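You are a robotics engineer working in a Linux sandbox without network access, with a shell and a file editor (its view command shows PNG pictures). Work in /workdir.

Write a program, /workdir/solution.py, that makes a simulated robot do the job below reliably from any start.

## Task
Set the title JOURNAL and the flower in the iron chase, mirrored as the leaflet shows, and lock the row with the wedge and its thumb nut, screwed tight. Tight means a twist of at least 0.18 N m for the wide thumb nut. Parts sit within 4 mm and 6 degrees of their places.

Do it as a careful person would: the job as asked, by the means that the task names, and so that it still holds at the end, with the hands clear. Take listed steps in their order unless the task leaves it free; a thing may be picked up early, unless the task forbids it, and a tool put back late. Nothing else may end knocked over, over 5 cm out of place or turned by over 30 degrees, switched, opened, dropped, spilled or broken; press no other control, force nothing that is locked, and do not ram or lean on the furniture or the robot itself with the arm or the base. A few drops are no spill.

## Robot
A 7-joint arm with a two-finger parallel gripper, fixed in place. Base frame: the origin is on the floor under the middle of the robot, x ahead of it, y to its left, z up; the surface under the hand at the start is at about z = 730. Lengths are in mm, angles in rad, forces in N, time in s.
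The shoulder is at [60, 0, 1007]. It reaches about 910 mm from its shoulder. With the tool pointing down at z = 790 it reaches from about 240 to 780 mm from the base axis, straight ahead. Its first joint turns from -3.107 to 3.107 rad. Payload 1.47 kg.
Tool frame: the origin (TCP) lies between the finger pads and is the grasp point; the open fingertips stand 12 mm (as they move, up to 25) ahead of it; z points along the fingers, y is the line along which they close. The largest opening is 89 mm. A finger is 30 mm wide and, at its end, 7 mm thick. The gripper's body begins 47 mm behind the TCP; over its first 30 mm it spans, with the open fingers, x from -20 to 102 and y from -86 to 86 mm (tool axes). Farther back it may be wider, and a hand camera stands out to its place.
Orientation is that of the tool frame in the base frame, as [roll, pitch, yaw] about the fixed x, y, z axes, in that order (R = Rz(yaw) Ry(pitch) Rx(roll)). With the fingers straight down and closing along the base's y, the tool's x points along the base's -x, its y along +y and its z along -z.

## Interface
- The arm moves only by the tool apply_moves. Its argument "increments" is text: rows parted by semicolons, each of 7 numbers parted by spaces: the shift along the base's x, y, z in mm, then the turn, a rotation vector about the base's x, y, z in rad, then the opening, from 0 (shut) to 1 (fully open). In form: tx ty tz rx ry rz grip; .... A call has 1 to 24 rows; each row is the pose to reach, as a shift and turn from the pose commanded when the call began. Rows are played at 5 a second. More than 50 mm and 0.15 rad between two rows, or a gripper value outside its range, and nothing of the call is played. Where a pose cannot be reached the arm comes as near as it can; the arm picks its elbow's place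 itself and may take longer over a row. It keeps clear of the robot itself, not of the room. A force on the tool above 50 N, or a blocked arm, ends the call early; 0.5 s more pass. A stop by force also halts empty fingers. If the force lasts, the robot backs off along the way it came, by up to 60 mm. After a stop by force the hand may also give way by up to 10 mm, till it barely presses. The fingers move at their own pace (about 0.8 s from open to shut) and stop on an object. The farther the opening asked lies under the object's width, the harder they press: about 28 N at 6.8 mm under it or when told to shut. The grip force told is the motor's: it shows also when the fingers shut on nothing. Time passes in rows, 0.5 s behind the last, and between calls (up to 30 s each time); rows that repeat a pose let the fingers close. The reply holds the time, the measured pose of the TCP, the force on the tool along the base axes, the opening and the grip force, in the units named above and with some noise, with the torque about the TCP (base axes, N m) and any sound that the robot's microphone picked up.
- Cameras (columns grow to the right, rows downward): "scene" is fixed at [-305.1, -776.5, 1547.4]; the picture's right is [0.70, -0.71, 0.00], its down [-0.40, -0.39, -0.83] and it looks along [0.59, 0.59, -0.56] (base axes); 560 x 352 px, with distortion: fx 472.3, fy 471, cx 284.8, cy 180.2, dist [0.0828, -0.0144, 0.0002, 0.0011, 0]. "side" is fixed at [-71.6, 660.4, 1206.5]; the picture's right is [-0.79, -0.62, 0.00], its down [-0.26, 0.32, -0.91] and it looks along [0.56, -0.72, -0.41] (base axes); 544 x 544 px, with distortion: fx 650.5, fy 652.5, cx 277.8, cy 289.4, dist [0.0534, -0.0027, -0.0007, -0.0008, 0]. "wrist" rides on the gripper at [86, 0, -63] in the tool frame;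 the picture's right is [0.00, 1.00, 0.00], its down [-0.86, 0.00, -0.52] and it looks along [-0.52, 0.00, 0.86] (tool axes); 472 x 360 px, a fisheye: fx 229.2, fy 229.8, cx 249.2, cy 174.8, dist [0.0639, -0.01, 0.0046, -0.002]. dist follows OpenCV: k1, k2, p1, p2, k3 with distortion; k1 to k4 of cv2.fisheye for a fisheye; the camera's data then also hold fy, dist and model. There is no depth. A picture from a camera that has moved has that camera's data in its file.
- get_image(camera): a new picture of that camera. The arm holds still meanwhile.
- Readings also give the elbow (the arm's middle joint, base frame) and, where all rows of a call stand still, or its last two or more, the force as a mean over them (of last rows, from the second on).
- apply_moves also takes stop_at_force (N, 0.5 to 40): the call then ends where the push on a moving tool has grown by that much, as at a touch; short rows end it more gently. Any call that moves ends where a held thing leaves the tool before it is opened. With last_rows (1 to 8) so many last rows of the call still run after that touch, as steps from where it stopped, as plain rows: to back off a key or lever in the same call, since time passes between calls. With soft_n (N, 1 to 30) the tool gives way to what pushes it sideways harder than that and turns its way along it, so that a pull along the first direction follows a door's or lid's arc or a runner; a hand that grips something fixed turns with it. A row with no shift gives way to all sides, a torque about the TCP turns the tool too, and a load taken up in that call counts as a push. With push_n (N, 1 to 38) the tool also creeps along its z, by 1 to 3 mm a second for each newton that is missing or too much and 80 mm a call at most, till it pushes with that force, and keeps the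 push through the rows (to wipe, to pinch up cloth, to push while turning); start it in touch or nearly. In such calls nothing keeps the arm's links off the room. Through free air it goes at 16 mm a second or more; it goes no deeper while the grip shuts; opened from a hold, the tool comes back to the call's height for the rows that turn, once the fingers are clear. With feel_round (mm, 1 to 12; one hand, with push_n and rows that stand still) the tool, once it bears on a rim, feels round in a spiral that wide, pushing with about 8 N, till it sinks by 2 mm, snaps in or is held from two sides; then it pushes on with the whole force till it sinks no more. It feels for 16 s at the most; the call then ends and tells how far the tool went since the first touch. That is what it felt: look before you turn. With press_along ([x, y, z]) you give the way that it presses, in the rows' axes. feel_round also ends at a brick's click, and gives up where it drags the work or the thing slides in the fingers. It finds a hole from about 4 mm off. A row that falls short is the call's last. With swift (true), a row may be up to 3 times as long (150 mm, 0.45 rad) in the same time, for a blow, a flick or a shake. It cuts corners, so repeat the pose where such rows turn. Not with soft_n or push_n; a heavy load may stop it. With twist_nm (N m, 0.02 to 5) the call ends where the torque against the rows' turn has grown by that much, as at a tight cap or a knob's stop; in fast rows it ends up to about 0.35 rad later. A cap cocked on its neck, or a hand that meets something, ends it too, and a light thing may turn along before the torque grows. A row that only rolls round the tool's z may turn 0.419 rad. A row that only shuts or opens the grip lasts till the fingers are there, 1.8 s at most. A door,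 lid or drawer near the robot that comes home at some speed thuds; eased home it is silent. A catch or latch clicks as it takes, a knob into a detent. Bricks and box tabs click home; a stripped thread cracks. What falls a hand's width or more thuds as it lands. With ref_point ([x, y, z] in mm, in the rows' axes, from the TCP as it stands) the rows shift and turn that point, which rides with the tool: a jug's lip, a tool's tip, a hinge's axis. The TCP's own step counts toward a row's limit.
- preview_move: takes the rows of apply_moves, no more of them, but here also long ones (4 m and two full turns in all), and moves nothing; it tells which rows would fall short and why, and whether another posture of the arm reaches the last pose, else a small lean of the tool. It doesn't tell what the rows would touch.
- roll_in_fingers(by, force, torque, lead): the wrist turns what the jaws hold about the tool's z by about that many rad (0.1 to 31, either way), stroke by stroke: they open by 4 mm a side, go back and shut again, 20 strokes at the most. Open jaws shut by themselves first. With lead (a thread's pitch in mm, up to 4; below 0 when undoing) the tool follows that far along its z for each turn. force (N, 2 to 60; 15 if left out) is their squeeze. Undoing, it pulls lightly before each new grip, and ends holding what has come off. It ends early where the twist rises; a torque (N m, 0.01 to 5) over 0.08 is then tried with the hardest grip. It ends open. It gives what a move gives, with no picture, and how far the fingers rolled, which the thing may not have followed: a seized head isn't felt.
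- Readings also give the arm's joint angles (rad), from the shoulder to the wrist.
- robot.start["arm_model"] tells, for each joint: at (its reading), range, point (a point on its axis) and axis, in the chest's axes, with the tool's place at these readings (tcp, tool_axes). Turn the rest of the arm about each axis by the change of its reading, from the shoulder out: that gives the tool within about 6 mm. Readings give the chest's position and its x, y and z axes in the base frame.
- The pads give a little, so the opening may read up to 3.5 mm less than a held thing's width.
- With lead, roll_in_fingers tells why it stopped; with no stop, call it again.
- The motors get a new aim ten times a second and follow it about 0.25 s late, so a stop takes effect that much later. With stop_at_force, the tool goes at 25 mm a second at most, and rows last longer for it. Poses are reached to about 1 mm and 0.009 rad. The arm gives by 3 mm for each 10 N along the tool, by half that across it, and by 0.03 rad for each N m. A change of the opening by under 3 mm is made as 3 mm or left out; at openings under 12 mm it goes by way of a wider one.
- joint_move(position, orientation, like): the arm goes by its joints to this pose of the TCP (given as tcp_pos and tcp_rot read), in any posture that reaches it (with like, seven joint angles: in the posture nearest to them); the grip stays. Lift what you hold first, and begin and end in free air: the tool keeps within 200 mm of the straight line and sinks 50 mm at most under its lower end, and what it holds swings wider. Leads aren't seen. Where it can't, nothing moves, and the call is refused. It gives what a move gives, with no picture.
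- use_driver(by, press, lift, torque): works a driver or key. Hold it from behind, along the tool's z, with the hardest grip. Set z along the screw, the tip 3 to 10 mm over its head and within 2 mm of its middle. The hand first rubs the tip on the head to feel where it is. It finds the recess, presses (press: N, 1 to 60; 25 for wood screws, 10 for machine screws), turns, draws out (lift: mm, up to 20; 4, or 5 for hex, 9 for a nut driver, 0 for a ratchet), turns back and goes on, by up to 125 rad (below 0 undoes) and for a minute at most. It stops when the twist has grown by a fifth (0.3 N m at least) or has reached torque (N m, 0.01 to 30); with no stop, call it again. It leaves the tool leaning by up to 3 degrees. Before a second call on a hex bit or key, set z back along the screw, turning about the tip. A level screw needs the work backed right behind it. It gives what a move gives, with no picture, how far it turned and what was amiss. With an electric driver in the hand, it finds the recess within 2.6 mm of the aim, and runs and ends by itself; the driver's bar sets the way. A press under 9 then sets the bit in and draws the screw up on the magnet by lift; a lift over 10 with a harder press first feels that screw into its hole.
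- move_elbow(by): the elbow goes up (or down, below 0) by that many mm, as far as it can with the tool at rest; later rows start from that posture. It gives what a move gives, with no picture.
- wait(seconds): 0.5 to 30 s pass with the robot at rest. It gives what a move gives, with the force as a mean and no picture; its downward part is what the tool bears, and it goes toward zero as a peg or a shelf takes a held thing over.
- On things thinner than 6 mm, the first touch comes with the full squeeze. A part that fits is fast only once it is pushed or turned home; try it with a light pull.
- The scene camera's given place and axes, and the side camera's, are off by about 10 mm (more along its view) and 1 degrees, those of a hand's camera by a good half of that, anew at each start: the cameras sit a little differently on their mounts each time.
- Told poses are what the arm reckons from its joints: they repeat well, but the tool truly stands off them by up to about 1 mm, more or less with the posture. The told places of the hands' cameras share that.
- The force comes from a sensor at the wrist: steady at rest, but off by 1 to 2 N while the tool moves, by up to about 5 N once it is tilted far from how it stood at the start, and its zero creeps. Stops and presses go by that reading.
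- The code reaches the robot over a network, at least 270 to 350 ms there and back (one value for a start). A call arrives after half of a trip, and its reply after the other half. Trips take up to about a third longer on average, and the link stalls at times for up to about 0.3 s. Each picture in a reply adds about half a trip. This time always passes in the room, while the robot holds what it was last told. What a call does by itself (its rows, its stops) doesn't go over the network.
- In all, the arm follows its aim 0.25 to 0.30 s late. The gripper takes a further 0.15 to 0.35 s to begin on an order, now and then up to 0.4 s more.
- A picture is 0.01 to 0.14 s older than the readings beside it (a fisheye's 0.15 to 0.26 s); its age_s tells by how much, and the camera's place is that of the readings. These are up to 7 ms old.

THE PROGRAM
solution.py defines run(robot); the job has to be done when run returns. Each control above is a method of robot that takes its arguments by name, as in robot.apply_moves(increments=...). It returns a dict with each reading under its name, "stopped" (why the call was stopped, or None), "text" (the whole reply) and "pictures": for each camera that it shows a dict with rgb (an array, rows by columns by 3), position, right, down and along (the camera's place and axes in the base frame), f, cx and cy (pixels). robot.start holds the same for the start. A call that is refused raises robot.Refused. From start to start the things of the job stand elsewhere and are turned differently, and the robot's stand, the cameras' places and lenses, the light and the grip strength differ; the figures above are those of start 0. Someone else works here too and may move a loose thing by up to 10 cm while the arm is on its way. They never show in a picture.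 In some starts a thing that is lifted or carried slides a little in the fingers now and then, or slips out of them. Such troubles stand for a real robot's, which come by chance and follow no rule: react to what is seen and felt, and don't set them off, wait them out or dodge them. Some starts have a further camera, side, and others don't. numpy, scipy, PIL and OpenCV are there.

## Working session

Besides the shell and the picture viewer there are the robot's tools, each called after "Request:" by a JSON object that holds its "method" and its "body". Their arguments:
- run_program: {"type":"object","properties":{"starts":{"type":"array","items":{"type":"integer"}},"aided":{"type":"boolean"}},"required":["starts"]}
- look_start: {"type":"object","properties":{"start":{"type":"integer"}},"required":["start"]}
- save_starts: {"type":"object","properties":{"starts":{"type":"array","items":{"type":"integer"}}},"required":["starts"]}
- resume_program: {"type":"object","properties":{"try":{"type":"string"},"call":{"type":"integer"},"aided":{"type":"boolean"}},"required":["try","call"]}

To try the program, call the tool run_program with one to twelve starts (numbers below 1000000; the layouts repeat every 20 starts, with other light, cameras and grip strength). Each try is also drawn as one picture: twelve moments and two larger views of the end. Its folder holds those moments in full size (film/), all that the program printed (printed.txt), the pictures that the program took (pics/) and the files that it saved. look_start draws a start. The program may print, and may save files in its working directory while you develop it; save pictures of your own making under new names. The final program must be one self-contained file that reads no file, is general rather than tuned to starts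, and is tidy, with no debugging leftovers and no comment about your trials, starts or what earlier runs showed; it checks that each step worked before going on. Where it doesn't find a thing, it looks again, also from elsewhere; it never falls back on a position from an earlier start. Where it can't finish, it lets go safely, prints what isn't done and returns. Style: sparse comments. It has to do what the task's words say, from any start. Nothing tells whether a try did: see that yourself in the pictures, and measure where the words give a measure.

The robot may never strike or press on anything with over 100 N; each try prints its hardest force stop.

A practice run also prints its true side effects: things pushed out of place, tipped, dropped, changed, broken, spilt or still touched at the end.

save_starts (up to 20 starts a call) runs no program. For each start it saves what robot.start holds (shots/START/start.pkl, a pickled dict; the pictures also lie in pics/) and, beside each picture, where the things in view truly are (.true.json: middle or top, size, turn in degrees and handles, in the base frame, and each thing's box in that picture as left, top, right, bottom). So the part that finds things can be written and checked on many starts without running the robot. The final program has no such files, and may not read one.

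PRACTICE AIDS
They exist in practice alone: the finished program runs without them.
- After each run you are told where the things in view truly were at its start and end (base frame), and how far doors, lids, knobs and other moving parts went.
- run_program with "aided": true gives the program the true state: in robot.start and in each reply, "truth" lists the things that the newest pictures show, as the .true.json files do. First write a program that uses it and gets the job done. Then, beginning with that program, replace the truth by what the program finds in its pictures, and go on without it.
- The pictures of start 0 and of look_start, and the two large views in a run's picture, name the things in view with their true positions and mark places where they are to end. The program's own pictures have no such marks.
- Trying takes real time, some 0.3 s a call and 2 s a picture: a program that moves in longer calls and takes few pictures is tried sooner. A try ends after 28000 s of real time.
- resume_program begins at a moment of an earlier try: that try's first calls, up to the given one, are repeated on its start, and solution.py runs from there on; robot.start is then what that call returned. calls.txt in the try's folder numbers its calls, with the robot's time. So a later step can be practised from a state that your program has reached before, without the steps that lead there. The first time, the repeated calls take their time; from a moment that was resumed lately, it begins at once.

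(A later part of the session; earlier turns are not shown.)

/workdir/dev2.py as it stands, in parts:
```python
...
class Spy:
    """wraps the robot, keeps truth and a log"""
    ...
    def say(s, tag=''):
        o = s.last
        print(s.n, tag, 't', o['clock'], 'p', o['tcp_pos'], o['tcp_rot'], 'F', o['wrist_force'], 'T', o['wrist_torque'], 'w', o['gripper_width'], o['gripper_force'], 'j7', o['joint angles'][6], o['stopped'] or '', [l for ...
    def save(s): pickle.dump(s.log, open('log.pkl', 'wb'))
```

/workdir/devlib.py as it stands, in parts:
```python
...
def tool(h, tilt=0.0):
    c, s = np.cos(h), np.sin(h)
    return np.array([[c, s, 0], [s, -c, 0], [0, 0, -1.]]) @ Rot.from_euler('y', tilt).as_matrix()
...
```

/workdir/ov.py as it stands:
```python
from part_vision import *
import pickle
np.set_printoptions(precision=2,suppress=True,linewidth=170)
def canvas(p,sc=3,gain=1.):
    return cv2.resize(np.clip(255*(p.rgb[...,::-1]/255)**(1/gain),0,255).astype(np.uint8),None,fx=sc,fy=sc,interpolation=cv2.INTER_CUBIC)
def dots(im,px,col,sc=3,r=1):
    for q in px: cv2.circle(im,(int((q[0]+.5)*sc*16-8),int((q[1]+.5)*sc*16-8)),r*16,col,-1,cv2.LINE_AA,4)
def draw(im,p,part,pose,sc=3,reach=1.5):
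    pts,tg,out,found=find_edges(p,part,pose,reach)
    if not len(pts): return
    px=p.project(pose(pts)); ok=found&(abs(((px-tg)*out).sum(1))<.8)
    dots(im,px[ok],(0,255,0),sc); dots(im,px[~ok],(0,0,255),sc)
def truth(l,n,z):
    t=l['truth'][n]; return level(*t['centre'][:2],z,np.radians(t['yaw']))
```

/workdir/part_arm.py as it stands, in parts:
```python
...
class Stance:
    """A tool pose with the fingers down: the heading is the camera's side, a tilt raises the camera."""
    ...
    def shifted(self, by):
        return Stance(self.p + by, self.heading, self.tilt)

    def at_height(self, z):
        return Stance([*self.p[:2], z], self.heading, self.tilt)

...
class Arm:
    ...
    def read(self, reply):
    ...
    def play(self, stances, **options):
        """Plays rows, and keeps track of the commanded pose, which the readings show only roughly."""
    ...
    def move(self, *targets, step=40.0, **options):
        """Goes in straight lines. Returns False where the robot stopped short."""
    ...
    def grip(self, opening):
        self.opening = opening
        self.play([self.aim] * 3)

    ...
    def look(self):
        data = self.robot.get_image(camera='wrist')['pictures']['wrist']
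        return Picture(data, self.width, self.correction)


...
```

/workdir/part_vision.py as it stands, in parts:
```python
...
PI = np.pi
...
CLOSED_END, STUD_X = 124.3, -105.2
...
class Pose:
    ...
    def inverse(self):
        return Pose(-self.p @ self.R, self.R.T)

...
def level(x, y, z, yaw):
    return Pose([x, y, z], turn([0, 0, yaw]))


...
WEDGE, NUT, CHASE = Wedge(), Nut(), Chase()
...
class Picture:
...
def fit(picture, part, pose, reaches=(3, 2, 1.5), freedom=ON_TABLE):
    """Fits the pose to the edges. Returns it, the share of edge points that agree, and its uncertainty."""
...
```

Request:
{"method": "resume_program", "body": {"try": "008_start10", "call": 44, "aided": true}}

```text
start 10: the program ran to its end; ended at 129 s after 28 calls; force stops 0; side effects: ty wedge is still touched; picture: runs/010_start10/film.png
truly, at the start (base frame, mm): iron type chase middle [442.0, 16.0, 744.0], turned -29.0 degrees; letter j block middle [538.0, -364.0, 746.0], turned -82.0 degrees; letter o block middle [504.0, 224.0, 746.0], turned -99.0 degrees; letter u block middle [387.0, -261.0, 746.0], turned -83.0 degrees; letter r block middle [514.0, 339.0, 746.0], turned -97.0 degrees; letter n block middle [527.0, -248.0, 746.0], turned -81.0 degrees; letter a block middle [457.0, -255.0, 746.0], turned -82.0 degrees; letter l block middle [445.0, 345.0, 746.0], turned -99.0 degrees; flower ornament block middle [434.0, 230.0, 746.0], turned -93.0 degrees; dark wooden wedge middle [371.0, 310.0, 740.0], turned -95.0 degrees; wide thumb nut middle [397.0, -359.0, 739.0], turned -85.0 degrees; letter t block middle [532.0, -306.0, 746.0], turned -81.0 degrees; red type tray middle [463.0, -312.0, 734.0], turned -85.0 degrees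; letter k block middle [468.0, -370.0, 746.0], turned -82.0 degrees; folded blue t-shirt middle [415.0, -585.0, 761.0], turned -89.0 degrees; folded blue t-shirt middle [425.0, -580.0, 740.0], turned -91.0 degrees
truly, at the end (base frame, mm): iron type chase middle [442.0, 16.0, 744.0], turned -29.0 degrees; letter j block middle [538.0, -364.0, 746.0], turned -82.0 degrees; letter o block middle [540.0, -39.0, 752.0], turned -29.0 degrees; letter u block middle [387.0, -261.0, 746.0], turned -83.0 degrees; letter r block middle [514.0, 339.0, 746.0], turned -97.0 degrees; letter n block middle [527.0, -248.0, 746.0], turned -81.0 degrees; letter a block middle [457.0, -255.0, 746.0], turned -82.0 degrees; letter l block middle [445.0, 345.0, 746.0], turned -99.0 degrees; flower ornament block middle [434.0, 230.0, 746.0], turned -93.0 degrees; dark wooden wedge middle [362.0, 62.0, 766.0], turned -29.0 degrees; wide thumb nut middle [397.0, -359.0, 739.0], turned -85.0 degrees; green type tray middle [440.0, 287.0, 734.0], turned -95.0 degrees; letter e block middle [509.0, 281.0, 746.0], turned -97.0 degrees; typesetting leaflet middle [724.0, 45.0, 863.0], turned -90.0 degrees; red type tray middle [463.0, -312.0, 734.0], turned -85.0 degrees; letter t block middle [532.0, -306.0, 746.0], turned -81.0 degrees
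rel [ 3.16 -0.75 48.75] 1.00 0.74 cz 728.66 inhand [10.53  0.08 18.48]
yaw 0.010413826880311028
rel [-0.25  0.3  44.15] 1.00 0.71 cz 728.63 inhand [10.7   0.17 18.5 ]
0.011996552236755957
   0 0 0 sank 16.0 off [  0.35   0.77 -16.05] F [ 0.1  -0.17  0.1 ] [0.05 0.02 0.01]
rel [ 1.37  0.66 26.93] 1.00 0.73 cz 728.51 inhand [ 9.3   0.16 19.25]
0.01139463871257432 {'name': 'dark wooden wedge', 'centre': [362.0, 63.0, 750.0], 'size': [61.0, 30.0, 12.0], 'yaw': -29.0, 'tilt': 1, 'foot_top_z': [744.0, 757.0]}
rel [-0.64  0.24 43.64] 1.00 0.64 cz 728.48 inhand [10.78  0.2  18.38]
0.02943346042748348
   0 0 0.018 sank 16.2 off [  0.38   0.32 -16.25] F [-0.16 -0.32  1.1 ] [0.03 0.01 0.  ]
rel [ 1.38  0.16 26.66] 1.00 0.64 cz 728.56 inhand [ 9.24  0.12 19.27]
0.02860788780061386 {'name': 'dark wooden wedge', 'centre': [361.0, 62.0, 750.0], 'size': [61.0, 30.0, 12.0], 'yaw': -28.0, 'tilt': 0, 'foot_top_z': [744.0, 756.0]}
rel [-0.47  0.47 43.86] 1.00 0.67 cz 728.43 inhand [10.64  0.26 18.69]
-0.006864807832205168
   0 0 -0.018 sank 20.2 off [  0.    -0.23 -20.25] F [0.26 0.15 0.5 ] [0.01 0.03 0.  ]
rel [-0.53  0.16 23.84] 1.00 0.49 cz 728.66 inhand [11.03  0.24 18.21]
-0.0057183029088905294 {'name': 'dark wooden wedge', 'centre': [361.0, 62.0, 746.0], 'size': [61.0, 30.0, 12.0], 'yaw': -30.0, 'tilt': 0, 'foot_top_z': [740.0, 752.0]}
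rel [-0.7  -0.52 43.76] 1.00 0.74 cz 728.50 inhand [10.69 -0.   18.46]
0.00876474072876919
   0 0 0 sank 20.1 off [  0.26  -0.08 -20.15] F [ 0.05 -0.09  0.6 ] [0.01 0.02 0.01]
rel [-0.68 -0.11 23.96] 1.00 0.52 cz 728.62 inhand [11.37  0.18 18.02]
0.012301882874948353 {'name': 'dark wooden wedge', 'centre': [361.0, 62.0, 746.0], 'size': [61.0, 30.0, 12.0], 'yaw': -29.0, 'tilt': 0, 'foot_top_z': [740.0, 752.0]}
```

```bash
cd /workdir && tail -8 runs/010_start10/calls.txt
cat > solution.py <<'EOF'
import sys; sys.path.insert(0, '/workdir')
from part_arm import *
from dev2 import *
def run(robot):
    r = Spy(robot); a = Arm(r); a.opening = 0
    a.correction = np.load('/workdir/runs/006_start10/corr.npy')[:6]
    try: go(r, a)
    finally: r.save()
def tp(r, n, z):
    t = r.th[n]; return level(*t['centre'][:2], z, np.radians(t['yaw']))
def go(r, a):
    c = level(442, 16, 729, np.radians(-29.4)); hc = a.aim.heading
    a.grip(42); a.move(a.aim.at_height(850)); pic = a.look()
    c, sh, db = fit(pic, CHASE, c, (6, 3, 1.5, 1.5), (4, 4, 1.5, 0, 0, .02)); print(c.p, c.yaw, sh, db)
    a.move(Stance([430, -330, 860], 1.57)); a.look()
    for k in range(2):
        n = tp(r, 'nut', 744); a.move(Stance([n.p[0], n.p[1] - 20, 800], 1.57)); pic = a.look()
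    n, sh, db = fit(pic, NUT, tp(r, 'nut', 743.5), (5, 3, 1.5), (10, 10, 1, 0, 0, 0)); print('nut', n.p, sh, db)
    off = pic.tool.p - a.stance.p
    s = Stance([*(n.p - off)[:2], 744 + 25.2 - 7.5], 1.57)
    a.move(s.shifted([0, 0, 30]), s.shifted([0, 0, 14])); a.move(s, step=2, stop_at_force=4); r.say('down'); a.look()
    a.grip(0); r.say('grip')
    held = Pose(a.stance.p + off, a.stance.pose.R).inverse() @ n; print('held', held.p)
    a.move(a.aim.shifted([0, 0, 45]), step=15)
    s = Stance([*c([STUD_X, 0, 0])[:2], 759 + 3 + 10 + 17.7], hc)
    a.move(s.at_height(a.aim.p[2])); a.move(s)
    pic = a.look()
    c, sh, db = fit(pic, CHASE, c, (6, 3, 1.5, 1.5), (4, 4, 1.5, 0, 0, .005))
    po, sh2, db2 = fit(pic, NUT, pic.tool @ held, (3, 2, 1.5), (3, 1, 1, 0, 0, 0))
    rel = c.inverse() @ po
    print('rel', rel.p - [STUD_X, 0, 0], '%.2f %.2f' % (sh, sh2), 'cz %.2f' % c.p[2], 'inhand', (pic.tool.inverse() @ po).p)
    s = a.aim.shifted(c.R @ [STUD_X - rel.p[0], -rel.p[1], 0] + (a.stance.p - a.aim.p))
    a.move(s); a.move(s.shifted([0, 0, -12]), step=.6, stop_at_force=3); r.say('nut down %.1f' % (s.p[2] - a.stance.p[2])); a.look(); print(r.th['nut'])
    for k in range(3):
        a.read(r.roll_in_fingers(by=6.0, force=15, torque=0.25, lead=1.0)); r.say('roll'); a.look(); print(r.th['nut'])
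EOF
```

```text
65 113.6 s get_image
66 116.3 s apply_moves
67 117.6 s apply_moves
68 118.9 s apply_moves
69 119.2 s get_image
70 125.3 s apply_moves
71 125.6 s get_image
72 128.4 s apply_moves
```

Request:
{"method": "resume_program", "body": {"try": "010_start10", "call": 70, "aided": true}}

```text
start 10: the program ran to its end; ended at 225 s after 26 calls; force stops 0; side effects: none; picture: runs/011_start10/film.png
truly, at the start (base frame, mm): iron type chase middle [442.0, 16.0, 744.0], turned -29.0 degrees; letter j block middle [538.0, -364.0, 746.0], turned -82.0 degrees; letter o block middle [504.0, 224.0, 746.0], turned -99.0 degrees; letter u block middle [387.0, -261.0, 746.0], turned -83.0 degrees; letter r block middle [514.0, 339.0, 746.0], turned -97.0 degrees; letter n block middle [527.0, -248.0, 746.0], turned -81.0 degrees; letter a block middle [457.0, -255.0, 746.0], turned -82.0 degrees; letter l block middle [445.0, 345.0, 746.0], turned -99.0 degrees; flower ornament block middle [434.0, 230.0, 746.0], turned -93.0 degrees; dark wooden wedge middle [371.0, 310.0, 740.0], turned -95.0 degrees; wide thumb nut middle [397.0, -359.0, 739.0], turned -85.0 degrees; letter t block middle [532.0, -306.0, 746.0], turned -81.0 degrees; red type tray middle [463.0, -312.0, 734.0], turned -85.0 degrees; letter k block middle [468.0, -370.0, 746.0], turned -82.0 degrees; folded blue t-shirt middle [415.0, -585.0, 761.0], turned -89.0 degrees; folded blue t-shirt middle [425.0, -580.0, 740.0], turned -91.0 degrees
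truly, at the end (base frame, mm): iron type chase middle [442.0, 16.0, 744.0], turned -29.0 degrees; letter j block middle [538.0, -364.0, 746.0], turned -82.0 degrees; letter o block middle [539.0, -39.0, 752.0], turned -29.0 degrees; letter u block middle [387.0, -261.0, 746.0], turned -83.0 degrees; letter r block middle [514.0, 339.0, 746.0], turned -97.0 degrees; letter n block middle [527.0, -248.0, 746.0], turned -81.0 degrees; letter a block middle [457.0, -255.0, 746.0], turned -82.0 degrees; letter l block middle [445.0, 345.0, 746.0], turned -99.0 degrees; flower ornament block middle [434.0, 230.0, 746.0], turned -93.0 degrees; dark wooden wedge middle [361.0, 62.0, 746.0], turned -29.0 degrees; wide thumb nut middle [350.0, 68.0, 760.0], turned 26.0 degrees; green type tray middle [440.0, 287.0, 734.0], turned -95.0 degrees; letter e block middle [509.0, 281.0, 746.0], turned -97.0 degrees; typesetting leaflet middle [724.0, 45.0, 863.0], turned -90.0 degrees; red type tray middle [463.0, -312.0, 734.0], turned -85.0 degrees; letter t block middle [532.0, -306.0, 746.0], turned -81.0 degrees
[442.61  15.37 728.33] -0.5139513856739771 1.0 [0.2  0.13 0.46 0.   0.   0.  ]
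nut [ 458.45 -305.12  743.35] 0.6964285714285714 [0.59 0.18 0.91 0.   0.   0.  ]
11 down t 142.0 p [457.6, -304.8, 761.4] [-3.14, 0.0, 1.571] F [-0.1, -0.1, 0.3] T [0.02, -0.02, 0.0] w 41.6 0.0 j7 -2.454  
13 grip t 144.7 p [457.7, -304.8, 761.6] [-3.14, 0.0, 1.571] F [0.0, 0.0, 0.4] T [0.0, -0.02, 0.0] w 26.0 27.7 j7 -2.454  ['mean force: [0.01, -0.02, 0.34]']
held [-0.11  0.   18.15]
rel [ 2.08 -0.22 42.51] 1.00 0.35 cz 728.73 inhand [-1.09  0.22 18.28]
19 nut down 3.8 t 155.2 p [349.8, 68.3, 785.5] [3.142, -0.002, 2.64] F [-0.1, -0.3, 0.4] T [0.01, 0.01, -0.01] w 25.6 27.7 j7 -2.395 stopped in row 8: the force on the tool changed by as much as was asked; the commanded pose now lies on the row's line, as far along as the tool got 
{'name': 'wide thumb nut', 'centre': [350.0, 68.0, 763.0], 'size': [26.0, 26.0, 10.0], 'yaw': -23.0, 'tilt': 0, 'foot_top_z': [758.0, 768.0]}
21 roll t 175.3 p [349.9, 68.3, 784.8] [3.138, -0.002, -0.216] F [0.0, -0.1, -0.1] T [0.0, 0.0, 0.0] w 38.8 0.1 j7 0.38  ['mean force: [0.08, -0.15, 0.0]', 'fingers rolled: 6.004', 'strokes: 3']
{'name': 'wide thumb nut', 'centre': [350.0, 68.0, 762.0], 'size': [26.0, 26.0, 10.0], 'yaw': -6.0, 'tilt': 0, 'foot_top_z': [757.0, 767.0]}
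23 roll t 196.1 p [350.3, 68.3, 784.0] [3.138, 0.002, -3.081] F [-0.1, -0.2, 0.0] T [0.03, -0.01, 0.01] w 38.8 0.0 j7 3.046  ['mean force: [-0.07, -0.2, 0.03]', 'fingers rolled: 6.004', 'strokes: 3']
{'name': 'wide thumb nut', 'centre': [350.0, 68.0, 761.0], 'size': [26.0, 26.0, 10.0], 'yaw': 10.0, 'tilt': 0, 'foot_top_z': [756.0, 766.0]}
25 roll t 224.6 p [349.9, 68.2, 783.7] [3.138, 0.0, -2.798] F [0.2, -0.3, -0.1] T [0.03, 0.01, 0.01] w 38.8 0.1 j7 2.751  ['mean force: [0.09, -0.22, -0.14]', 'fingers rolled: 6.004', 'strokes: 3']
{'name': 'wide thumb nut', 'centre': [350.0, 68.0, 760.0], 'size': [26.0, 26.0, 10.0], 'yaw': 26.0, 'tilt': 0, 'foot_top_z': [755.0, 765.0]}
```

```bash
cd /workdir && ls runs/011_start10/pics | grep png | tr '\n' ' '; tail -9 runs/011_start10/calls.txt; python3 - <<'EOF'
import cv2,numpy as np,glob
def crop(f,x0,y0,x1,y1,s,g=1.3):
    im=cv2.imread(f)[y0:y1,x0:x1]; im=(255*(im/255.)**(1/g)).astype(np.uint8)
    return cv2.resize(im,None,fx=s,fy=s,interpolation=cv2.INTER_CUBIC)
fs=sorted(glob.glob('runs/011_start10/pics/*_wrist.png'))
fs=fs[-11:-10]+fs[-7:]
ims=[crop(f,180,100,320,270,2.7) for f in fs]
cv2.imwrite('v/a.png',np.vstack([np.hstack(ims[:4]),np.hstack(ims[4:])]))
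EOF
cat > solution.py <<'EOF'
import sys; sys.path.insert(0, '/workdir')
from part_arm import *
from dev2 import *
def run(robot):
    r = Spy(robot); a = Arm(r)
    try: go(r, a)
    finally: r.save()
def go(r, a):
    h0, h1 = 2.4, -0.1
    z = a.aim.p[2]; xy = a.aim.p[:2].copy()
    a.opening = 36
    for k in range(20):
        a.move(Stance([*xy, z], h0)); a.grip(0); f0 = a.force
        ok = a.move(Stance([*xy, z - 0.4], h1), twist_nm=0.1); r.say('stroke %d turned %.2f' % (k, h0 - a.stance.heading))
        if not ok: break
        z -= 0.4; a.grip(36)
    for k in range(14):
        a.play([Stance(a.aim.p, a.aim.heading - 0.02)] * 3); print('%.3f' % a.stance.heading, r.last['wrist_torque'], a.force, a.stopped)
        if abs(r.last['wrist_torque'][2]) > .45: break
    a.grip(40); a.look(); print(r.th['nut'], r.th['chase'])
EOF
```

```text
096_wrist.png 098_wrist.png 101_wrist.png 103_wrist.png 107_wrist.png 113_wrist.png 116_wrist.png 119_wrist.png 122_wrist.png 125_wrist.png 88 152.8 s apply_moves
89 155.2 s apply_moves
90 155.7 s get_image
91 175.3 s roll_in_fingers
92 175.7 s get_image
93 196.1 s roll_in_fingers
94 196.5 s get_image
95 224.6 s roll_in_fingers
96 225.0 s get_imageTraceback (most recent call last):
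  File "<stdin>", line 8, in <module>
    return _nx.concatenate(arrs, 0, dtype=dtype, casting=casting)
           ~~~~~~~~~~~~~~~^^^^^^^^^^^^^^^^^^^^^^^^^^^^^^^^^^^^^^^
ValueError: all the input array dimensions except for the concatenation axis must match exactly, but along dimension 1, the array at index 0 has size 1512 and the array at index 1 has size 1134
```

View /workdir/v/a.png

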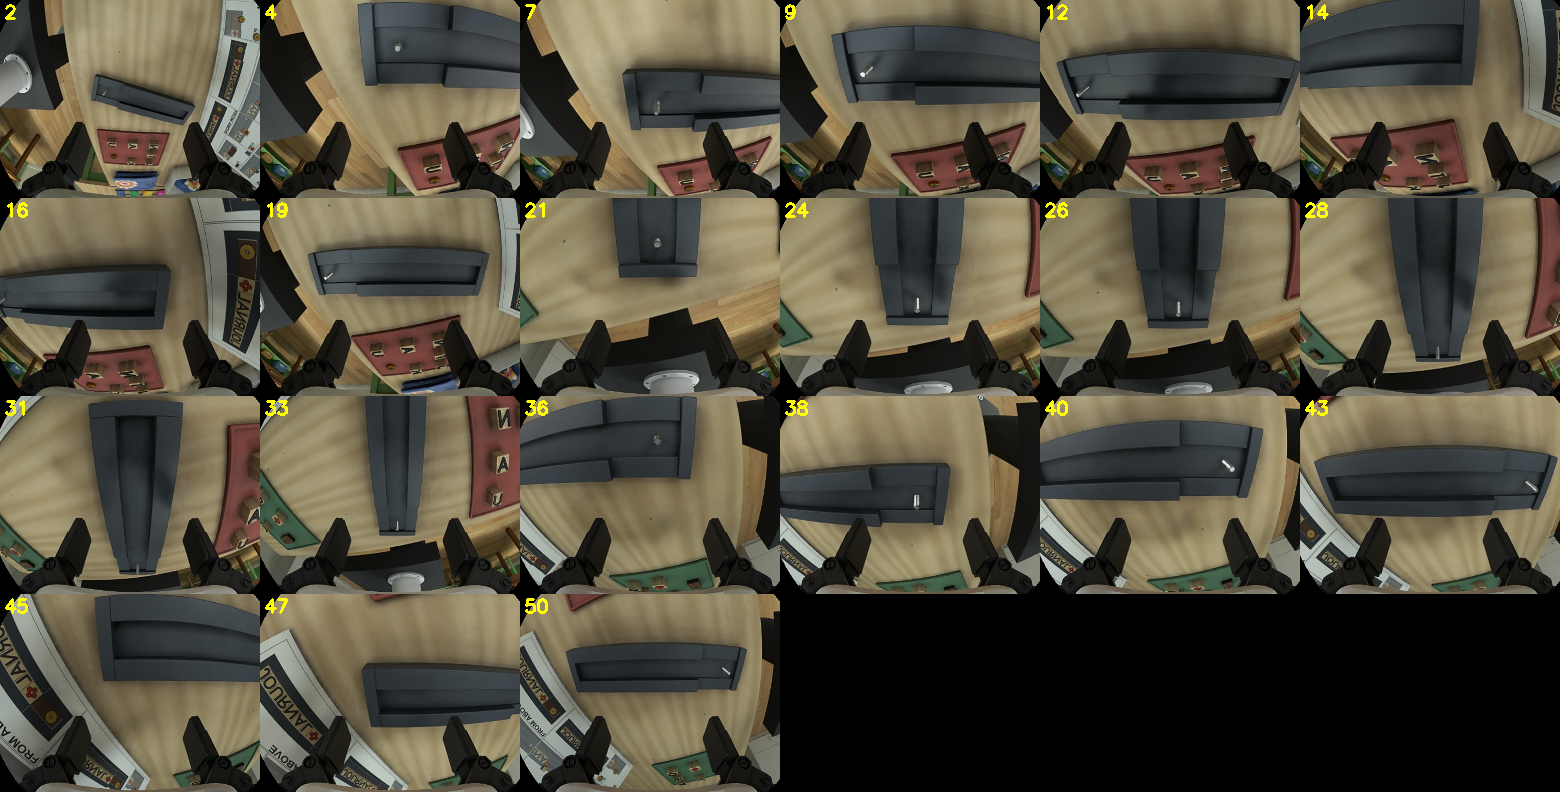

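```bash
cd /workdir && cat > crops.py <<'EOF'
import sys, glob, cv2, numpy as np
# crops.py run n1,n2,.. x0 y0 x1 y1 scale cols gamma
run=sys.argv[1]; want=list(map(int,sys.argv[2].strip(',').split(','))); x0,y0,x1,y1=map(int,sys.argv[3:7]); s=float(sys.argv[7]); cols=int(sys.argv[8]); g=float(sys.argv[9]) if len(sys.argv)>9 else 1.2
ims=[]
for n in want:
    im=cv2.imread(f'runs/{run}/pics/{n:03d}_wrist.png')[y0:y1,x0:x1]; im=(255*(im/255.)**(1/g)).astype(np.uint8)
    im=cv2.resize(im,None,fx=s,fy=s,interpolation=cv2.INTER_CUBIC); cv2.putText(im,str(n),(4,18),0,.6,(0,255,255),2); ims.append(im)
while len(ims)%cols: ims.append(ims[0]*0)
cv2.imwrite('v/a.png',np.vstack([np.hstack(ims[i:i+cols]) for i in range(0,len(ims),cols)]))
EOF
python3 crops.py 011_start10 96,103,107,113,116,119,122,125 180 100 320 270 2.7 4
```

```text
(no output)
```

View /workdir/v/a.png

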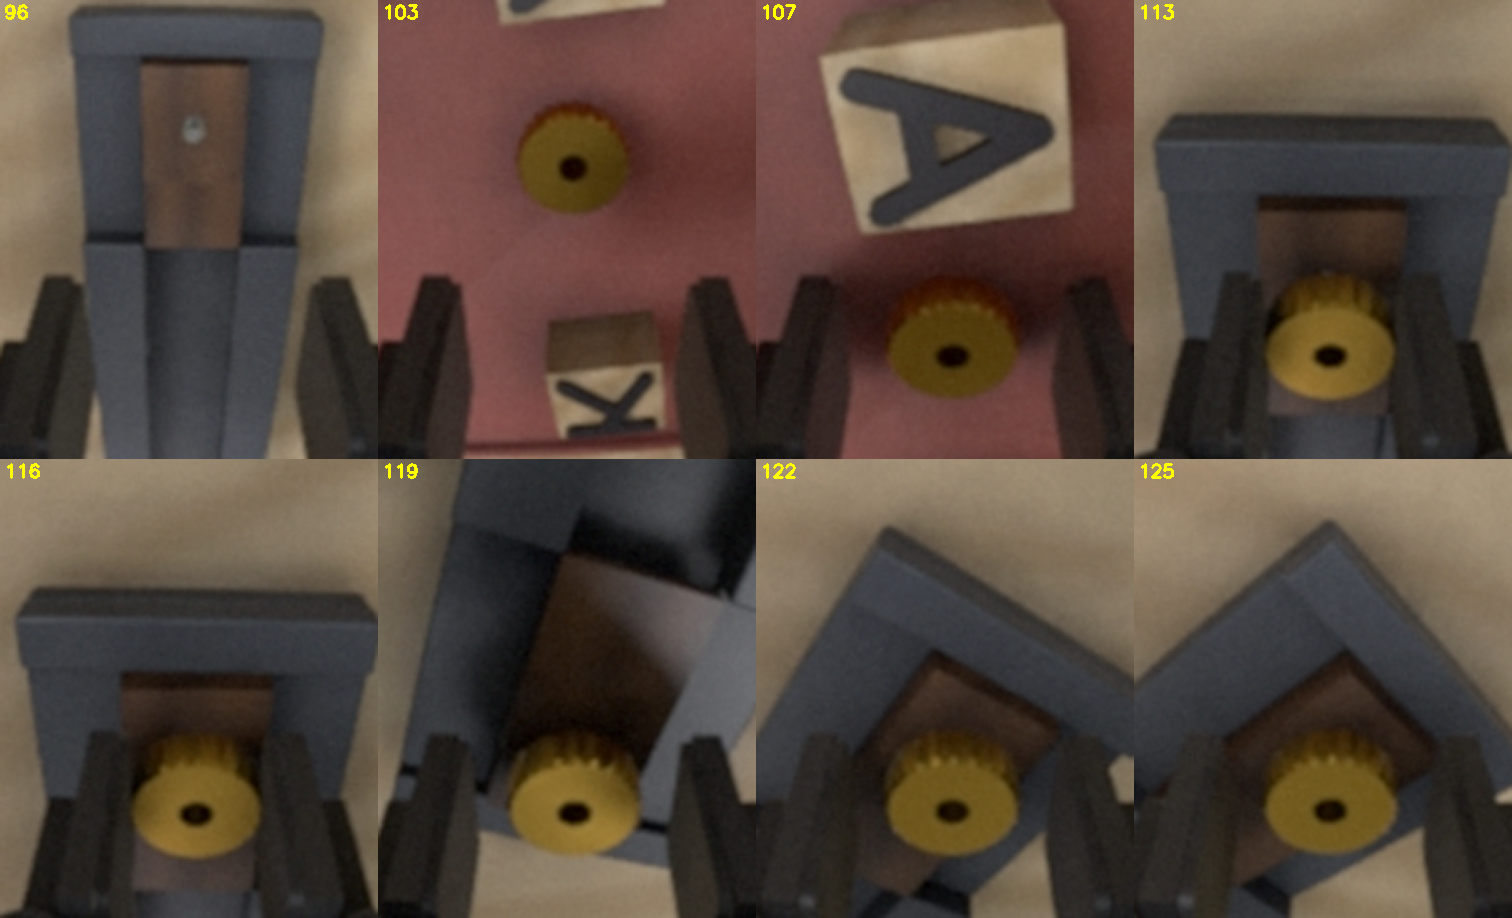

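Request:
{"method": "resume_program", "body": {"try": "011_start10", "call": 91, "aided": true}}

```text
start 10: the program ran to its end; ended at 385 s after 67 calls; force stops 0; side effects: none; picture: runs/012_start10/film.png
truly, at the start (base frame, mm): iron type chase middle [442.0, 16.0, 744.0], turned -29.0 degrees; letter j block middle [538.0, -364.0, 746.0], turned -82.0 degrees; letter o block middle [504.0, 224.0, 746.0], turned -99.0 degrees; letter u block middle [387.0, -261.0, 746.0], turned -83.0 degrees; letter r block middle [514.0, 339.0, 746.0], turned -97.0 degrees; letter n block middle [527.0, -248.0, 746.0], turned -81.0 degrees; letter a block middle [457.0, -255.0, 746.0], turned -82.0 degrees; letter l block middle [445.0, 345.0, 746.0], turned -99.0 degrees; flower ornament block middle [434.0, 230.0, 746.0], turned -93.0 degrees; dark wooden wedge middle [371.0, 310.0, 740.0], turned -95.0 degrees; wide thumb nut middle [397.0, -359.0, 739.0], turned -85.0 degrees; letter t block middle [532.0, -306.0, 746.0], turned -81.0 degrees; red type tray middle [463.0, -312.0, 734.0], turned -85.0 degrees; letter k block middle [468.0, -370.0, 746.0], turned -82.0 degrees; folded blue t-shirt middle [415.0, -585.0, 761.0], turned -89.0 degrees; folded blue t-shirt middle [425.0, -580.0, 740.0], turned -91.0 degrees
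truly, at the end (base frame, mm): iron type chase middle [442.0, 16.0, 744.0], turned -29.0 degrees; letter j block middle [538.0, -364.0, 746.0], turned -82.0 degrees; letter o block middle [539.0, -39.0, 752.0], turned -29.0 degrees; letter u block middle [387.0, -261.0, 746.0], turned -83.0 degrees; letter r block middle [514.0, 339.0, 746.0], turned -97.0 degrees; letter n block middle [527.0, -248.0, 746.0], turned -81.0 degrees; letter a block middle [457.0, -255.0, 746.0], turned -82.0 degrees; letter l block middle [445.0, 345.0, 746.0], turned -99.0 degrees; flower ornament block middle [434.0, 230.0, 746.0], turned -93.0 degrees; dark wooden wedge middle [361.0, 62.0, 746.0], turned -29.0 degrees; wide thumb nut middle [350.0, 68.0, 757.0], turned -32.0 degrees; green type tray middle [440.0, 287.0, 734.0], turned -95.0 degrees; letter e block middle [509.0, 281.0, 746.0], turned -97.0 degrees; typesetting leaflet middle [724.0, 45.0, 863.0], turned -90.0 degrees; red type tray middle [463.0, -312.0, 734.0], turned -85.0 degrees; letter t block middle [532.0, -306.0, 746.0], turned -81.0 degrees
.03] w 25.6 27.7 j7 0.283  
15 stroke 3 turned 2.50 t 231.5 p [350.2, 68.2, 783.3] [-3.142, 0.0, -0.101] F [0.2, -0.1, -0.3] T [0.0, 0.02, 0.01] w 26.0 28.1 j7 0.283  
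19 stroke 4 turned 2.50 t 246.4 p [350.0, 68.3, 782.7] [3.14, 0.002, -0.101] F [0.1, -0.3, 0.0] T [0.02, 0.01, -0.01] w 26.0 28.4 j7 0.286  
23 stroke 5 turned 2.50 t 260.9 p [350.0, 68.4, 782.4] [3.138, -0.002, -0.099] F [-0.1, -0.3, 0.0] T [0.02, -0.02, 0.0] w 25.6 27.5 j7 0.293  
27 stroke 6 turned 2.50 t 275.8 p [350.3, 68.1, 782.1] [3.136, -0.002, -0.1] F [0.0, 0.1, -0.1] T [-0.01, 0.0, 0.01] w 25.2 28.0 j7 0.297  
31 stroke 7 turned 2.50 t 290.4 p [350.4, 68.1, 781.8] [3.138, 0.002, -0.1] F [-0.2, 0.1, -0.2] T [0.02, -0.04, -0.01] w 25.6 27.7 j7 0.297  
35 stroke 8 turned 2.50 t 304.8 p [350.1, 68.3, 781.2] [3.138, -0.002, -0.099] F [-0.2, 0.1, -0.2] T [0.02, -0.03, 0.0] w 26.0 28.0 j7 0.297  
39 stroke 9 turned 2.50 t 319.3 p [350.4, 68.1, 780.7] [3.136, -0.002, -0.096] F [-0.1, -0.3, -0.2] T [0.02, -0.03, -0.02] w 25.6 27.9 j7 0.298  
43 stroke 10 turned 2.50 t 333.5 p [349.7, 68.2, 780.3] [3.14, 0.002, -0.103] F [0.1, -0.3, -0.2] T [0.02, 0.01, -0.02] w 25.2 27.8 j7 0.297  
47 stroke 11 turned 2.50 t 348.5 p [350.0, 68.2, 780.0] [3.138, 0.0, -0.1] F [-0.2, -0.4, -0.2] T [0.02, -0.03, -0.02] w 25.6 27.8 j7 0.298  
51 stroke 12 turned 1.62 t 361.3 p [349.8, 68.1, 779.7] [3.138, 0.004, 0.782] F [-0.7, -0.1, -0.2] T [0.0, -0.06, -0.08] w 26.0 28.0 j7 -0.55 stopped in row 15: the torque grew by the amount asked; the commanded pose is now the measured one 
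0.768 [-0.01, 0.0, 0.09] [-0.1 -0.3 -0.4] None
0.749 [0.04, -0.03, 0.1] [-0.1 -0.4 -0.1] None
0.730 [0.02, -0.01, 0.09] [-0.1 -0.3  0. ] None
0.712 [0.02, -0.02, 0.11] [-0.1 -0.2 -0.1] None
0.684 [0.03, -0.02, 0.09] [-0.1 -0.3 -0.2] None
0.670 [0.0, -0.04, 0.13] [-0.2 -0.3  0. ] None
0.646 [0.04, -0.01, 0.03] [-0.2 -0.1 -0.1] None
0.632 [0.03, -0.01, 0.13] [-0.1 -0.7 -0.1] None
0.607 [-0.03, -0.04, 0.17] [-0.1 -0.5 -0.1] None
0.590 [0.11, 0.02, 0.12] [-0.1 -0.6 -0.1] None
0.567 [0.06, 0.01, 0.25] [-0.1 -0.3 -0.2] None
0.553 [0.09, 0.03, 0.28] [ 0.  -0.6 -0.1] None
0.529 [0.0, -0.03, 0.21] [ 0.2  0.  -0.2] None
0.510 [0.1, 0.05, 0.14] [ 0.3 -0.9  0. ] None
{'name': 'wide thumb nut', 'centre': [350.0, 68.0, 757.0], 'size': [26.0, 26.0, 10.0], 'yaw': -32.0, 'tilt': 0, 'foot_top_z': [752.0, 762.0]} {'name': 'iron type chase', 'centre': [442.0, 16.0, 744.0], 'size': [272.0, 72.0, 29.0], 'yaw': -29.0, 'tilt': 0, 'foot_top_z': [730.0, 759.0]}
```

```bash
cd /workdir && sed -n 140,144p runs/012_start10/calls.txt
cat > solution.py <<'EOF'
import sys; sys.path.insert(0, '/workdir')
from part_arm import *
from dev2 import *
def run(robot):
    r = Spy(robot); a = Arm(r); a.opening = 0
    try: go(r, a)
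    finally: r.save()
def go(r, a):
    a.look(); print(r.th['nut']['yaw'], np.degrees(a.stance.heading))
    for k in range(26):
        a.play([Stance(a.aim.p, a.aim.heading - 0.025), *[Stance(a.aim.p, a.aim.heading - 0.05)] * 3]); t = r.last['wrist_torque']; snd = [l for l in r.last['text'].split('\n') if 'sound' in l or 'hear' in l]
        a.look()
        print('%.1f' % np.degrees(a.stance.heading), r.th['nut']['yaw'], r.th['chase']['yaw'], t, a.force, a.width, a.stopped or '', snd or '')
EOF
```

```text
140 355.4 s apply_moves
141 357.5 s apply_moves
142 361.3 s apply_moves
143 362.7 s apply_moves
144 364.2 s apply_moves
```

Request:
{"method": "resume_program", "body": {"try": "012_start10", "call": 142, "aided": true}}

```text
start 10: the program ran to its end; ended at 423 s after 53 calls; force stops 0; side effects: ty nut is still touched; picture: runs/013_start10/film.png
truly, at the start (base frame, mm): iron type chase middle [442.0, 16.0, 744.0], turned -29.0 degrees; letter j block middle [538.0, -364.0, 746.0], turned -82.0 degrees; letter o block middle [504.0, 224.0, 746.0], turned -99.0 degrees; letter u block middle [387.0, -261.0, 746.0], turned -83.0 degrees; letter r block middle [514.0, 339.0, 746.0], turned -97.0 degrees; letter n block middle [527.0, -248.0, 746.0], turned -81.0 degrees; letter a block middle [457.0, -255.0, 746.0], turned -82.0 degrees; letter l block middle [445.0, 345.0, 746.0], turned -99.0 degrees; flower ornament block middle [434.0, 230.0, 746.0], turned -93.0 degrees; dark wooden wedge middle [371.0, 310.0, 740.0], turned -95.0 degrees; wide thumb nut middle [397.0, -359.0, 739.0], turned -85.0 degrees; letter t block middle [532.0, -306.0, 746.0], turned -81.0 degrees; red type tray middle [463.0, -312.0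, 734.0], turned -85.0 degrees; letter k block middle [468.0, -370.0, 746.0], turned -82.0 degrees; folded blue t-shirt middle [415.0, -585.0, 761.0], turned -89.0 degrees; folded blue t-shirt middle [425.0, -580.0, 740.0], turned -91.0 degrees
truly, at the end (base frame, mm): iron type chase middle [442.0, 16.0, 744.0], turned -29.0 degrees; letter j block middle [538.0, -364.0, 746.0], turned -82.0 degrees; letter o block middle [539.0, -39.0, 752.0], turned -29.0 degrees; letter u block middle [387.0, -261.0, 746.0], turned -83.0 degrees; letter r block middle [514.0, 339.0, 746.0], turned -97.0 degrees; letter n block middle [527.0, -248.0, 746.0], turned -81.0 degrees; letter a block middle [457.0, -255.0, 746.0], turned -82.0 degrees; letter l block middle [445.0, 345.0, 746.0], turned -99.0 degrees; flower ornament block middle [434.0, 230.0, 746.0], turned -93.0 degrees; dark wooden wedge middle [361.0, 62.0, 746.0], turned -29.0 degrees; wide thumb nut middle [350.0, 68.0, 757.0], turned -39.0 degrees; green type tray middle [440.0, 287.0, 734.0], turned -95.0 degrees; letter e block middle [509.0, 281.0, 746.0], turned -97.0 degrees; typesetting leaflet middle [724.0, 45.0, 863.0], turned -90.0 degrees; red type tray middle [463.0, -312.0, 734.0], turned -85.0 degrees; letter t block middle [532.0, -306.0, 746.0], turned -81.0 degrees
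-19.0 44.80591711262478
42.4 -22.0 -29.0 [0.01, -0.01, 0.1] [-0.1 -0.3 -0.3] 26.0  
39.4 -24.0 -29.0 [0.02, 0.0, 0.09] [ 0.  -0.3  0. ] 26.0  
36.6 -27.0 -29.0 [0.06, 0.01, 0.13] [ 0.1 -0.5 -0.1] 26.0  
33.9 -30.0 -29.0 [0.01, 0.01, 0.16] [-0.3  0.2 -0.2] 26.0  
31.2 -32.0 -29.0 [0.14, 0.02, 0.21] [-0.1 -0.4 -0.2] 26.0  
28.0 -32.0 -29.0 [0.07, -0.03, 0.19] [ 0.1 -0.3 -0.1] 26.0  
25.2 -32.0 -29.0 [0.03, -0.01, 0.08] [ 0.2 -1.1 -0.2] 26.0  
22.3 -32.0 -29.0 [0.16, 0.07, 0.07] [ 0.1 -0.8  0. ] 26.0  
19.4 -33.0 -29.0 [0.03, 0.02, 0.03] [-0.1 -0.9  0.2] 25.6  
16.3 -33.0 -29.0 [-0.02, -0.03, 0.01] [ 0.1 -0.8 -0.2] 25.6  
13.7 -33.0 -29.0 [0.08, 0.02, 0.16] [ 0.3 -0.6 -0.2] 25.2  
11.1 -33.0 -29.0 [0.09, -0.01, 0.17] [ 0.6 -0.6 -0.3] 25.2  
8.4 -34.0 -29.0 [0.04, 0.0, 0.21] [ 0.  -0.8  0.1] 25.2  
5.5 -36.0 -29.0 [0.04, 0.0, 0.19] [ 0.1 -1.2  0. ] 25.6  
2.5 -37.0 -29.0 [0.17, -0.03, 0.25] [ 1.4  1.7 -0.1] 25.6  
-0.3 -37.0 -29.0 [0.15, -0.03, 0.23] [-0.3 -0.6 -0.1] 25.6  
-3.2 -38.0 -29.0 [0.15, 0.01, 0.16] [ 0.  -0.9 -0.3] 26.0  
-6.1 -38.0 -29.0 [0.16, 0.01, 0.18] [ 0.  -0.7 -0.3] 26.0  
-9.1 -38.0 -29.0 [0.0, -0.02, 0.19] [ 0.  -0.3 -0.1] 26.0  
-11.8 -38.0 -29.0 [0.13, -0.02, 0.14] [-0.2 -0.4 -0.2] 26.0  
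-14.7 -38.0 -29.0 [0.15, -0.04, 0.11] [-0.3 -0.5 -0.2] 25.6  
-17.8 -38.0 -29.0 [0.1, -0.02, 0.0] [-0.3 -0.7  0.1] 25.6  
-20.7 -38.0 -29.0 [-0.09, -0.04, 0.07] [-0.2 -0.5 -0.1] 25.2  
-23.3 -38.0 -29.0 [0.07, 0.0, 0.14] [-0.2 -0.5 -0.1] 25.2  
-26.1 -38.0 -29.0 [0.05, -0.03, 0.23] [ 0.1 -0.6 -0.1] 25.2  
-29.1 -39.0 -29.0 [-0.06, 0.05, 0.3] [-0.1 -0.3 -0.1] 25.6
```

```bash
cd /workdir && cat > solution.py <<'EOF'
import sys; sys.path.insert(0, '/workdir')
from part_arm import *
from dev2 import *
def run(robot):
    r = Spy(robot); a = Arm(r); a.opening = 0
    try: go(r, a)
    finally: r.save()
def go(r, a):
    a.look(); print(r.th['nut']['yaw'], np.degrees(a.stance.heading))
    p = a.aim.p.copy()
    for tq in (0.22, 0.3, 0.3, 0.6, 1.0):
        a.grip(38); a.move(Stance(p, 1.9))
        a.read(r.roll_in_fingers(by=1.5, force=60, torque=tq, lead=1.0)); r.say('roll %.2f' % tq); a.aim = a.stance; a.look(); print('   ', r.th['nut']['yaw'], r.th['chase']['yaw'])
EOF
```

```text
(no output)
```

Request:
{"method": "resume_program", "body": {"try": "012_start10", "call": 142, "aided": true}}

```text
start 10: the program ran to its end; ended at 440 s after 21 calls; force stops 0; side effects: none; picture: runs/014_start10/film.png
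truly, at the start (base frame, mm): iron type chase middle [442.0, 16.0, 744.0], turned -29.0 degrees; letter j block middle [538.0, -364.0, 746.0], turned -82.0 degrees; letter o block middle [504.0, 224.0, 746.0], turned -99.0 degrees; letter u block middle [387.0, -261.0, 746.0], turned -83.0 degrees; letter r block middle [514.0, 339.0, 746.0], turned -97.0 degrees; letter n block middle [527.0, -248.0, 746.0], turned -81.0 degrees; letter a block middle [457.0, -255.0, 746.0], turned -82.0 degrees; letter l block middle [445.0, 345.0, 746.0], turned -99.0 degrees; flower ornament block middle [434.0, 230.0, 746.0], turned -93.0 degrees; dark wooden wedge middle [371.0, 310.0, 740.0], turned -95.0 degrees; wide thumb nut middle [397.0, -359.0, 739.0], turned -85.0 degrees; letter t block middle [532.0, -306.0, 746.0], turned -81.0 degrees; red type tray middle [463.0, -312.0, 734.0], turned -85.0 degrees; letter k block middle [468.0, -370.0, 746.0], turned -82.0 degrees; folded blue t-shirt middle [415.0, -585.0, 761.0], turned -89.0 degrees; folded blue t-shirt middle [425.0, -580.0, 740.0], turned -91.0 degrees
truly, at the end (base frame, mm): iron type chase middle [441.0, 16.0, 744.0], turned -29.0 degrees; letter j block middle [538.0, -364.0, 746.0], turned -82.0 degrees; letter o block middle [539.0, -38.0, 752.0], turned -29.0 degrees; letter u block middle [387.0, -261.0, 746.0], turned -83.0 degrees; letter r block middle [514.0, 339.0, 746.0], turned -97.0 degrees; letter n block middle [527.0, -248.0, 746.0], turned -81.0 degrees; letter a block middle [457.0, -255.0, 746.0], turned -82.0 degrees; letter l block middle [445.0, 345.0, 746.0], turned -99.0 degrees; flower ornament block middle [434.0, 230.0, 746.0], turned -93.0 degrees; dark wooden wedge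 middle [361.0, 62.0, 746.0], turned -29.0 degrees; wide thumb nut middle [350.0, 68.0, 757.0], turned -39.0 degrees; green type tray middle [440.0, 287.0, 734.0], turned -95.0 degrees; letter e block middle [509.0, 281.0, 746.0], turned -97.0 degrees; typesetting leaflet middle [724.0, 45.0, 863.0], turned -90.0 degrees; red type tray middle [463.0, -312.0, 734.0], turned -85.0 degrees; letter t block middle [532.0, -306.0, 746.0], turned -81.0 degrees
-19.0 44.80591711262478
4 roll 0.22 t 380.8 p [349.6, 67.9, 779.5] [3.138, 0.004, 1.688] F [0.1, -0.4, -0.2] T [0.04, 0.02, 0.01] w 38.4 0.1 j7 -1.428 the twist at the wrist rose to the torque asked for ['mean force: [0.09, -0.38, -0.2]', 'fingers rolled: 0.035', 'strokes: 2']
    -36.0 -29.0
8 roll 0.30 t 398.6 p [349.5, 68.2, 779.5] [3.14, 0.005, 1.614] F [0.1, -0.4, -0.2] T [0.04, 0.01, 0.02] w 39.6 0.0 j7 -1.354 the twist at the wrist rose to the torque asked for ['mean force: [0.05, -0.5, -0.2]', 'fingers rolled: 0.192', 'strokes: 2']
    -37.0 -29.0
12 roll 0.30 t 411.0 p [350.1, 68.0, 779.4] [3.141, 0.0, 0.403] F [-0.1, -0.3, -0.2] T [0.03, -0.03, 0.03] w 38.8 0.1 j7 -0.195  ['mean force: [-0.09, -0.54, -0.17]', 'fingers rolled: 1.501', 'strokes: 2']
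    -38.0 -29.0
16 roll 0.60 t 425.4 p [349.8, 67.8, 779.3] [3.14, 0.0, 0.398] F [-0.1, -0.2, -0.2] T [0.01, -0.02, 0.02] w 38.8 0.0 j7 -0.187  ['mean force: [-0.14, -0.29, -0.21]', 'fingers rolled: 1.501', 'strokes: 2']
    -38.0 -29.0
20 roll 1.00 t 438.9 p [349.6, 67.7, 779.1] [-3.142, 0.002, 0.405] F [0.0, -0.3, -0.3] T [0.03, -0.01, 0.01] w 38.8 0.0 j7 -0.197  ['mean force: [0.02, -0.28, -0.27]', 'fingers rolled: 1.501', 'strokes: 2']
    -39.0 -29.0
```

```bash
cd /workdir && python3 - <<'EOF'
from ov import *
import json,glob
for run,n in (('008_start10','O'),('007_start10','J')):
    log=pickle.load(open(f'runs/{run}/log.pkl','rb')); corr=np.load('runs/006_start10/corr.npy')[:6]
    c=level(442.3,15.8,730,np.radians(-29.4))
    for l in log[5:12]:
        p=Picture(l['pic'],l['gap'],corr)
        print(l['n'],'tcp',c.inverse()(l['o']['tcp_pos']),'cam tcp',c.inverse()(p.tool.p),n,c.inverse()(l['truth'][n]['centre']),l['truth'][n]['tilt'],l['truth']['chase']['centre'],l['gap'])
for s in range(20):
    th={}
    for f in glob.glob(f'shots/{s}/pics/*.true.json'):
        for t in json.load(open(f))['things']: th[t['name']]=t
    lf=th.get('typesetting leaflet'); ch=th.get('iron type chase'); ps=np.array([t['centre'] for k,t in th.items() if 'block' in k or 'wedge' in k or 'nut' in k])
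    if not lf or not ch: print(s,'?',len(ps)); continue
    L=level(*lf['centre'],np.radians(lf['yaw'])+PI/2).inverse(); q=L(ps); near=abs(q[:,1])<300
    C=level(*ch['centre'],np.radians(ch['yaw']))
    print(s,'lf',lf['centre'][:2],lf['yaw'],'ch',ch['centre'][:2],ch['yaw'],'front-chase %.0f front-stud %.0f front-J %.0f'%tuple(-96-L(C([x,0,0]))[0] for x in (0,-105,105)),'front-parts %.0f'%((-96-q[near,0]).min() if near.any() else 999),'rmax %.0f rmin %.0f'%(np.hypot(ps[:,0],ps[:,1]).max(),np.hypot(ps[:,0],ps[:,1]).min()),len(ps))
EOF
```

```text
20 tcp [98.61  0.58 67.7 ] cam tcp [99.31  0.77 67.35] O [98.13  0.43 40.  ] 0 [442.0, 16.0, 744.0] 30.0
22 tcp [100.8   -0.25  67.5 ] cam tcp [101.31  -0.16  67.33] O [100.85  -0.33  40.  ] 0 [442.0, 16.0, 744.0] 30.0
24 tcp [101.13   0.4   49.5 ] cam tcp [101.75   0.29  49.45] O [101.23   1.03  22.  ] 0 [442.0, 16.0, 744.0] 30.0
27 tcp [99.95 -0.16 79.4 ] cam tcp [100.73   0.06  79.25] O [101.23   1.03  22.  ] 0 [442.0, 16.0, 744.0] 40.0
30 tcp [71.93  0.47 38.3 ] cam tcp [72.88  0.54 38.22] O [101.23   1.03  22.  ] 0 [442.0, 16.0, 744.0] 0.0
32 tcp [84.29  0.55 38.1 ] cam tcp [84.95  0.66 38.  ] O [112.02   0.22  22.  ] 0 [442.0, 16.0, 744.0] 0.0
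35 tcp [81.35  0.27 78.4 ] cam tcp [82.2   0.3  78.11] O [112.02   0.22  22.  ] 0 [442.0, 16.0, 744.0] 0.0
20 tcp [98.04 -0.43 67.1 ] cam tcp [99.11 -0.01 67.3 ] J [98.13  0.43 39.  ] 0 [442.0, 16.0, 744.0] 30.0
22 tcp [100.88   0.03  67.4 ] cam tcp [101.64   0.38  67.3 ] J [100.85  -0.33  40.  ] 0 [442.0, 16.0, 744.0] 30.0
24 tcp [101.67  -0.56  49.5 ] cam tcp [102.46  -0.09  49.49] J [101.72   0.16  22.  ] 0 [442.0, 16.0, 744.0] 30.0
27 tcp [101.19  -0.72  79.5 ] cam tcp [102.08  -0.68  79.28] J [101.72   0.16  22.  ] 0 [442.0, 16.0, 744.0] 40.0
30 tcp [76.45  0.61 38.8 ] cam tcp [77.25  0.86 38.84] J [101.72   0.16  22.  ] 0 [442.0, 16.0, 744.0] 0.0
32 tcp [90.15  0.52 38.  ] cam tcp [90.96  0.72 37.66] J [114.25   0.33  22.  ] 0 [442.0, 16.0, 744.0] 0.0
35 tcp [86.94  1.13 78.3 ] cam tcp [87.85  1.18 77.94] J [114.25   0.33  22.  ] 0 [442.0, 16.0, 744.0] 0.0
0 ? 11
1 ? 11
2 ? 12
3 lf [727.0, 106.0] -85.0 ch [488.0, 27.0] 80.0 front-chase 149 front-stud 176 front-J 122 front-parts 122 rmax 659 rmin 450 12
4 lf [812.0, -154.0] -94.0 ch [594.0, -52.0] 95.0 front-chase 129 front-stud 112 front-J 145 front-parts 123 rmax 715 rmin 534 12
5 lf [702.0, 35.0] -93.0 ch [470.0, -52.0] -95.0 front-chase 131 front-stud 127 front-J 135 front-parts 115 rmax 684 rmin 441 12
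6 ? 12
7 ? 11
8 lf [739.0, -33.0] -89.0 ch [473.0, 10.0] -175.0 front-chase 169 front-stud 64 front-J 274 front-parts 91 rmax 633 rmin 451 12
9 lf [809.0, 82.0] -93.0 ch [541.0, 17.0] 9.0 front-chase 168 front-stud 271 front-J 66 front-parts 77 rmax 734 rmin 509 12
10 ? 12
11 ? 11
12 ? 11
13 ? 11
14 lf [721.0, -46.0] -89.0 ch [459.0, -78.0] 158.0 front-chase 167 front-stud 70 front-J 263 front-parts 110 rmax 656 rmin 399 11
15 ? 12
16 ? 11
17 lf [771.0, -9.0] -85.0 ch [501.0, 25.0] -3.0 front-chase 170 front-stud 274 front-J 66 front-parts 101 rmax 632 rmin 442 13
18 ? 11
19 lf [710.0, -14.0] -93.0 ch [438.0, 54.0] -23.0 front-chase 179 front-stud 278 front-J 81 front-parts 81 rmax 620 rmin 445 12
```

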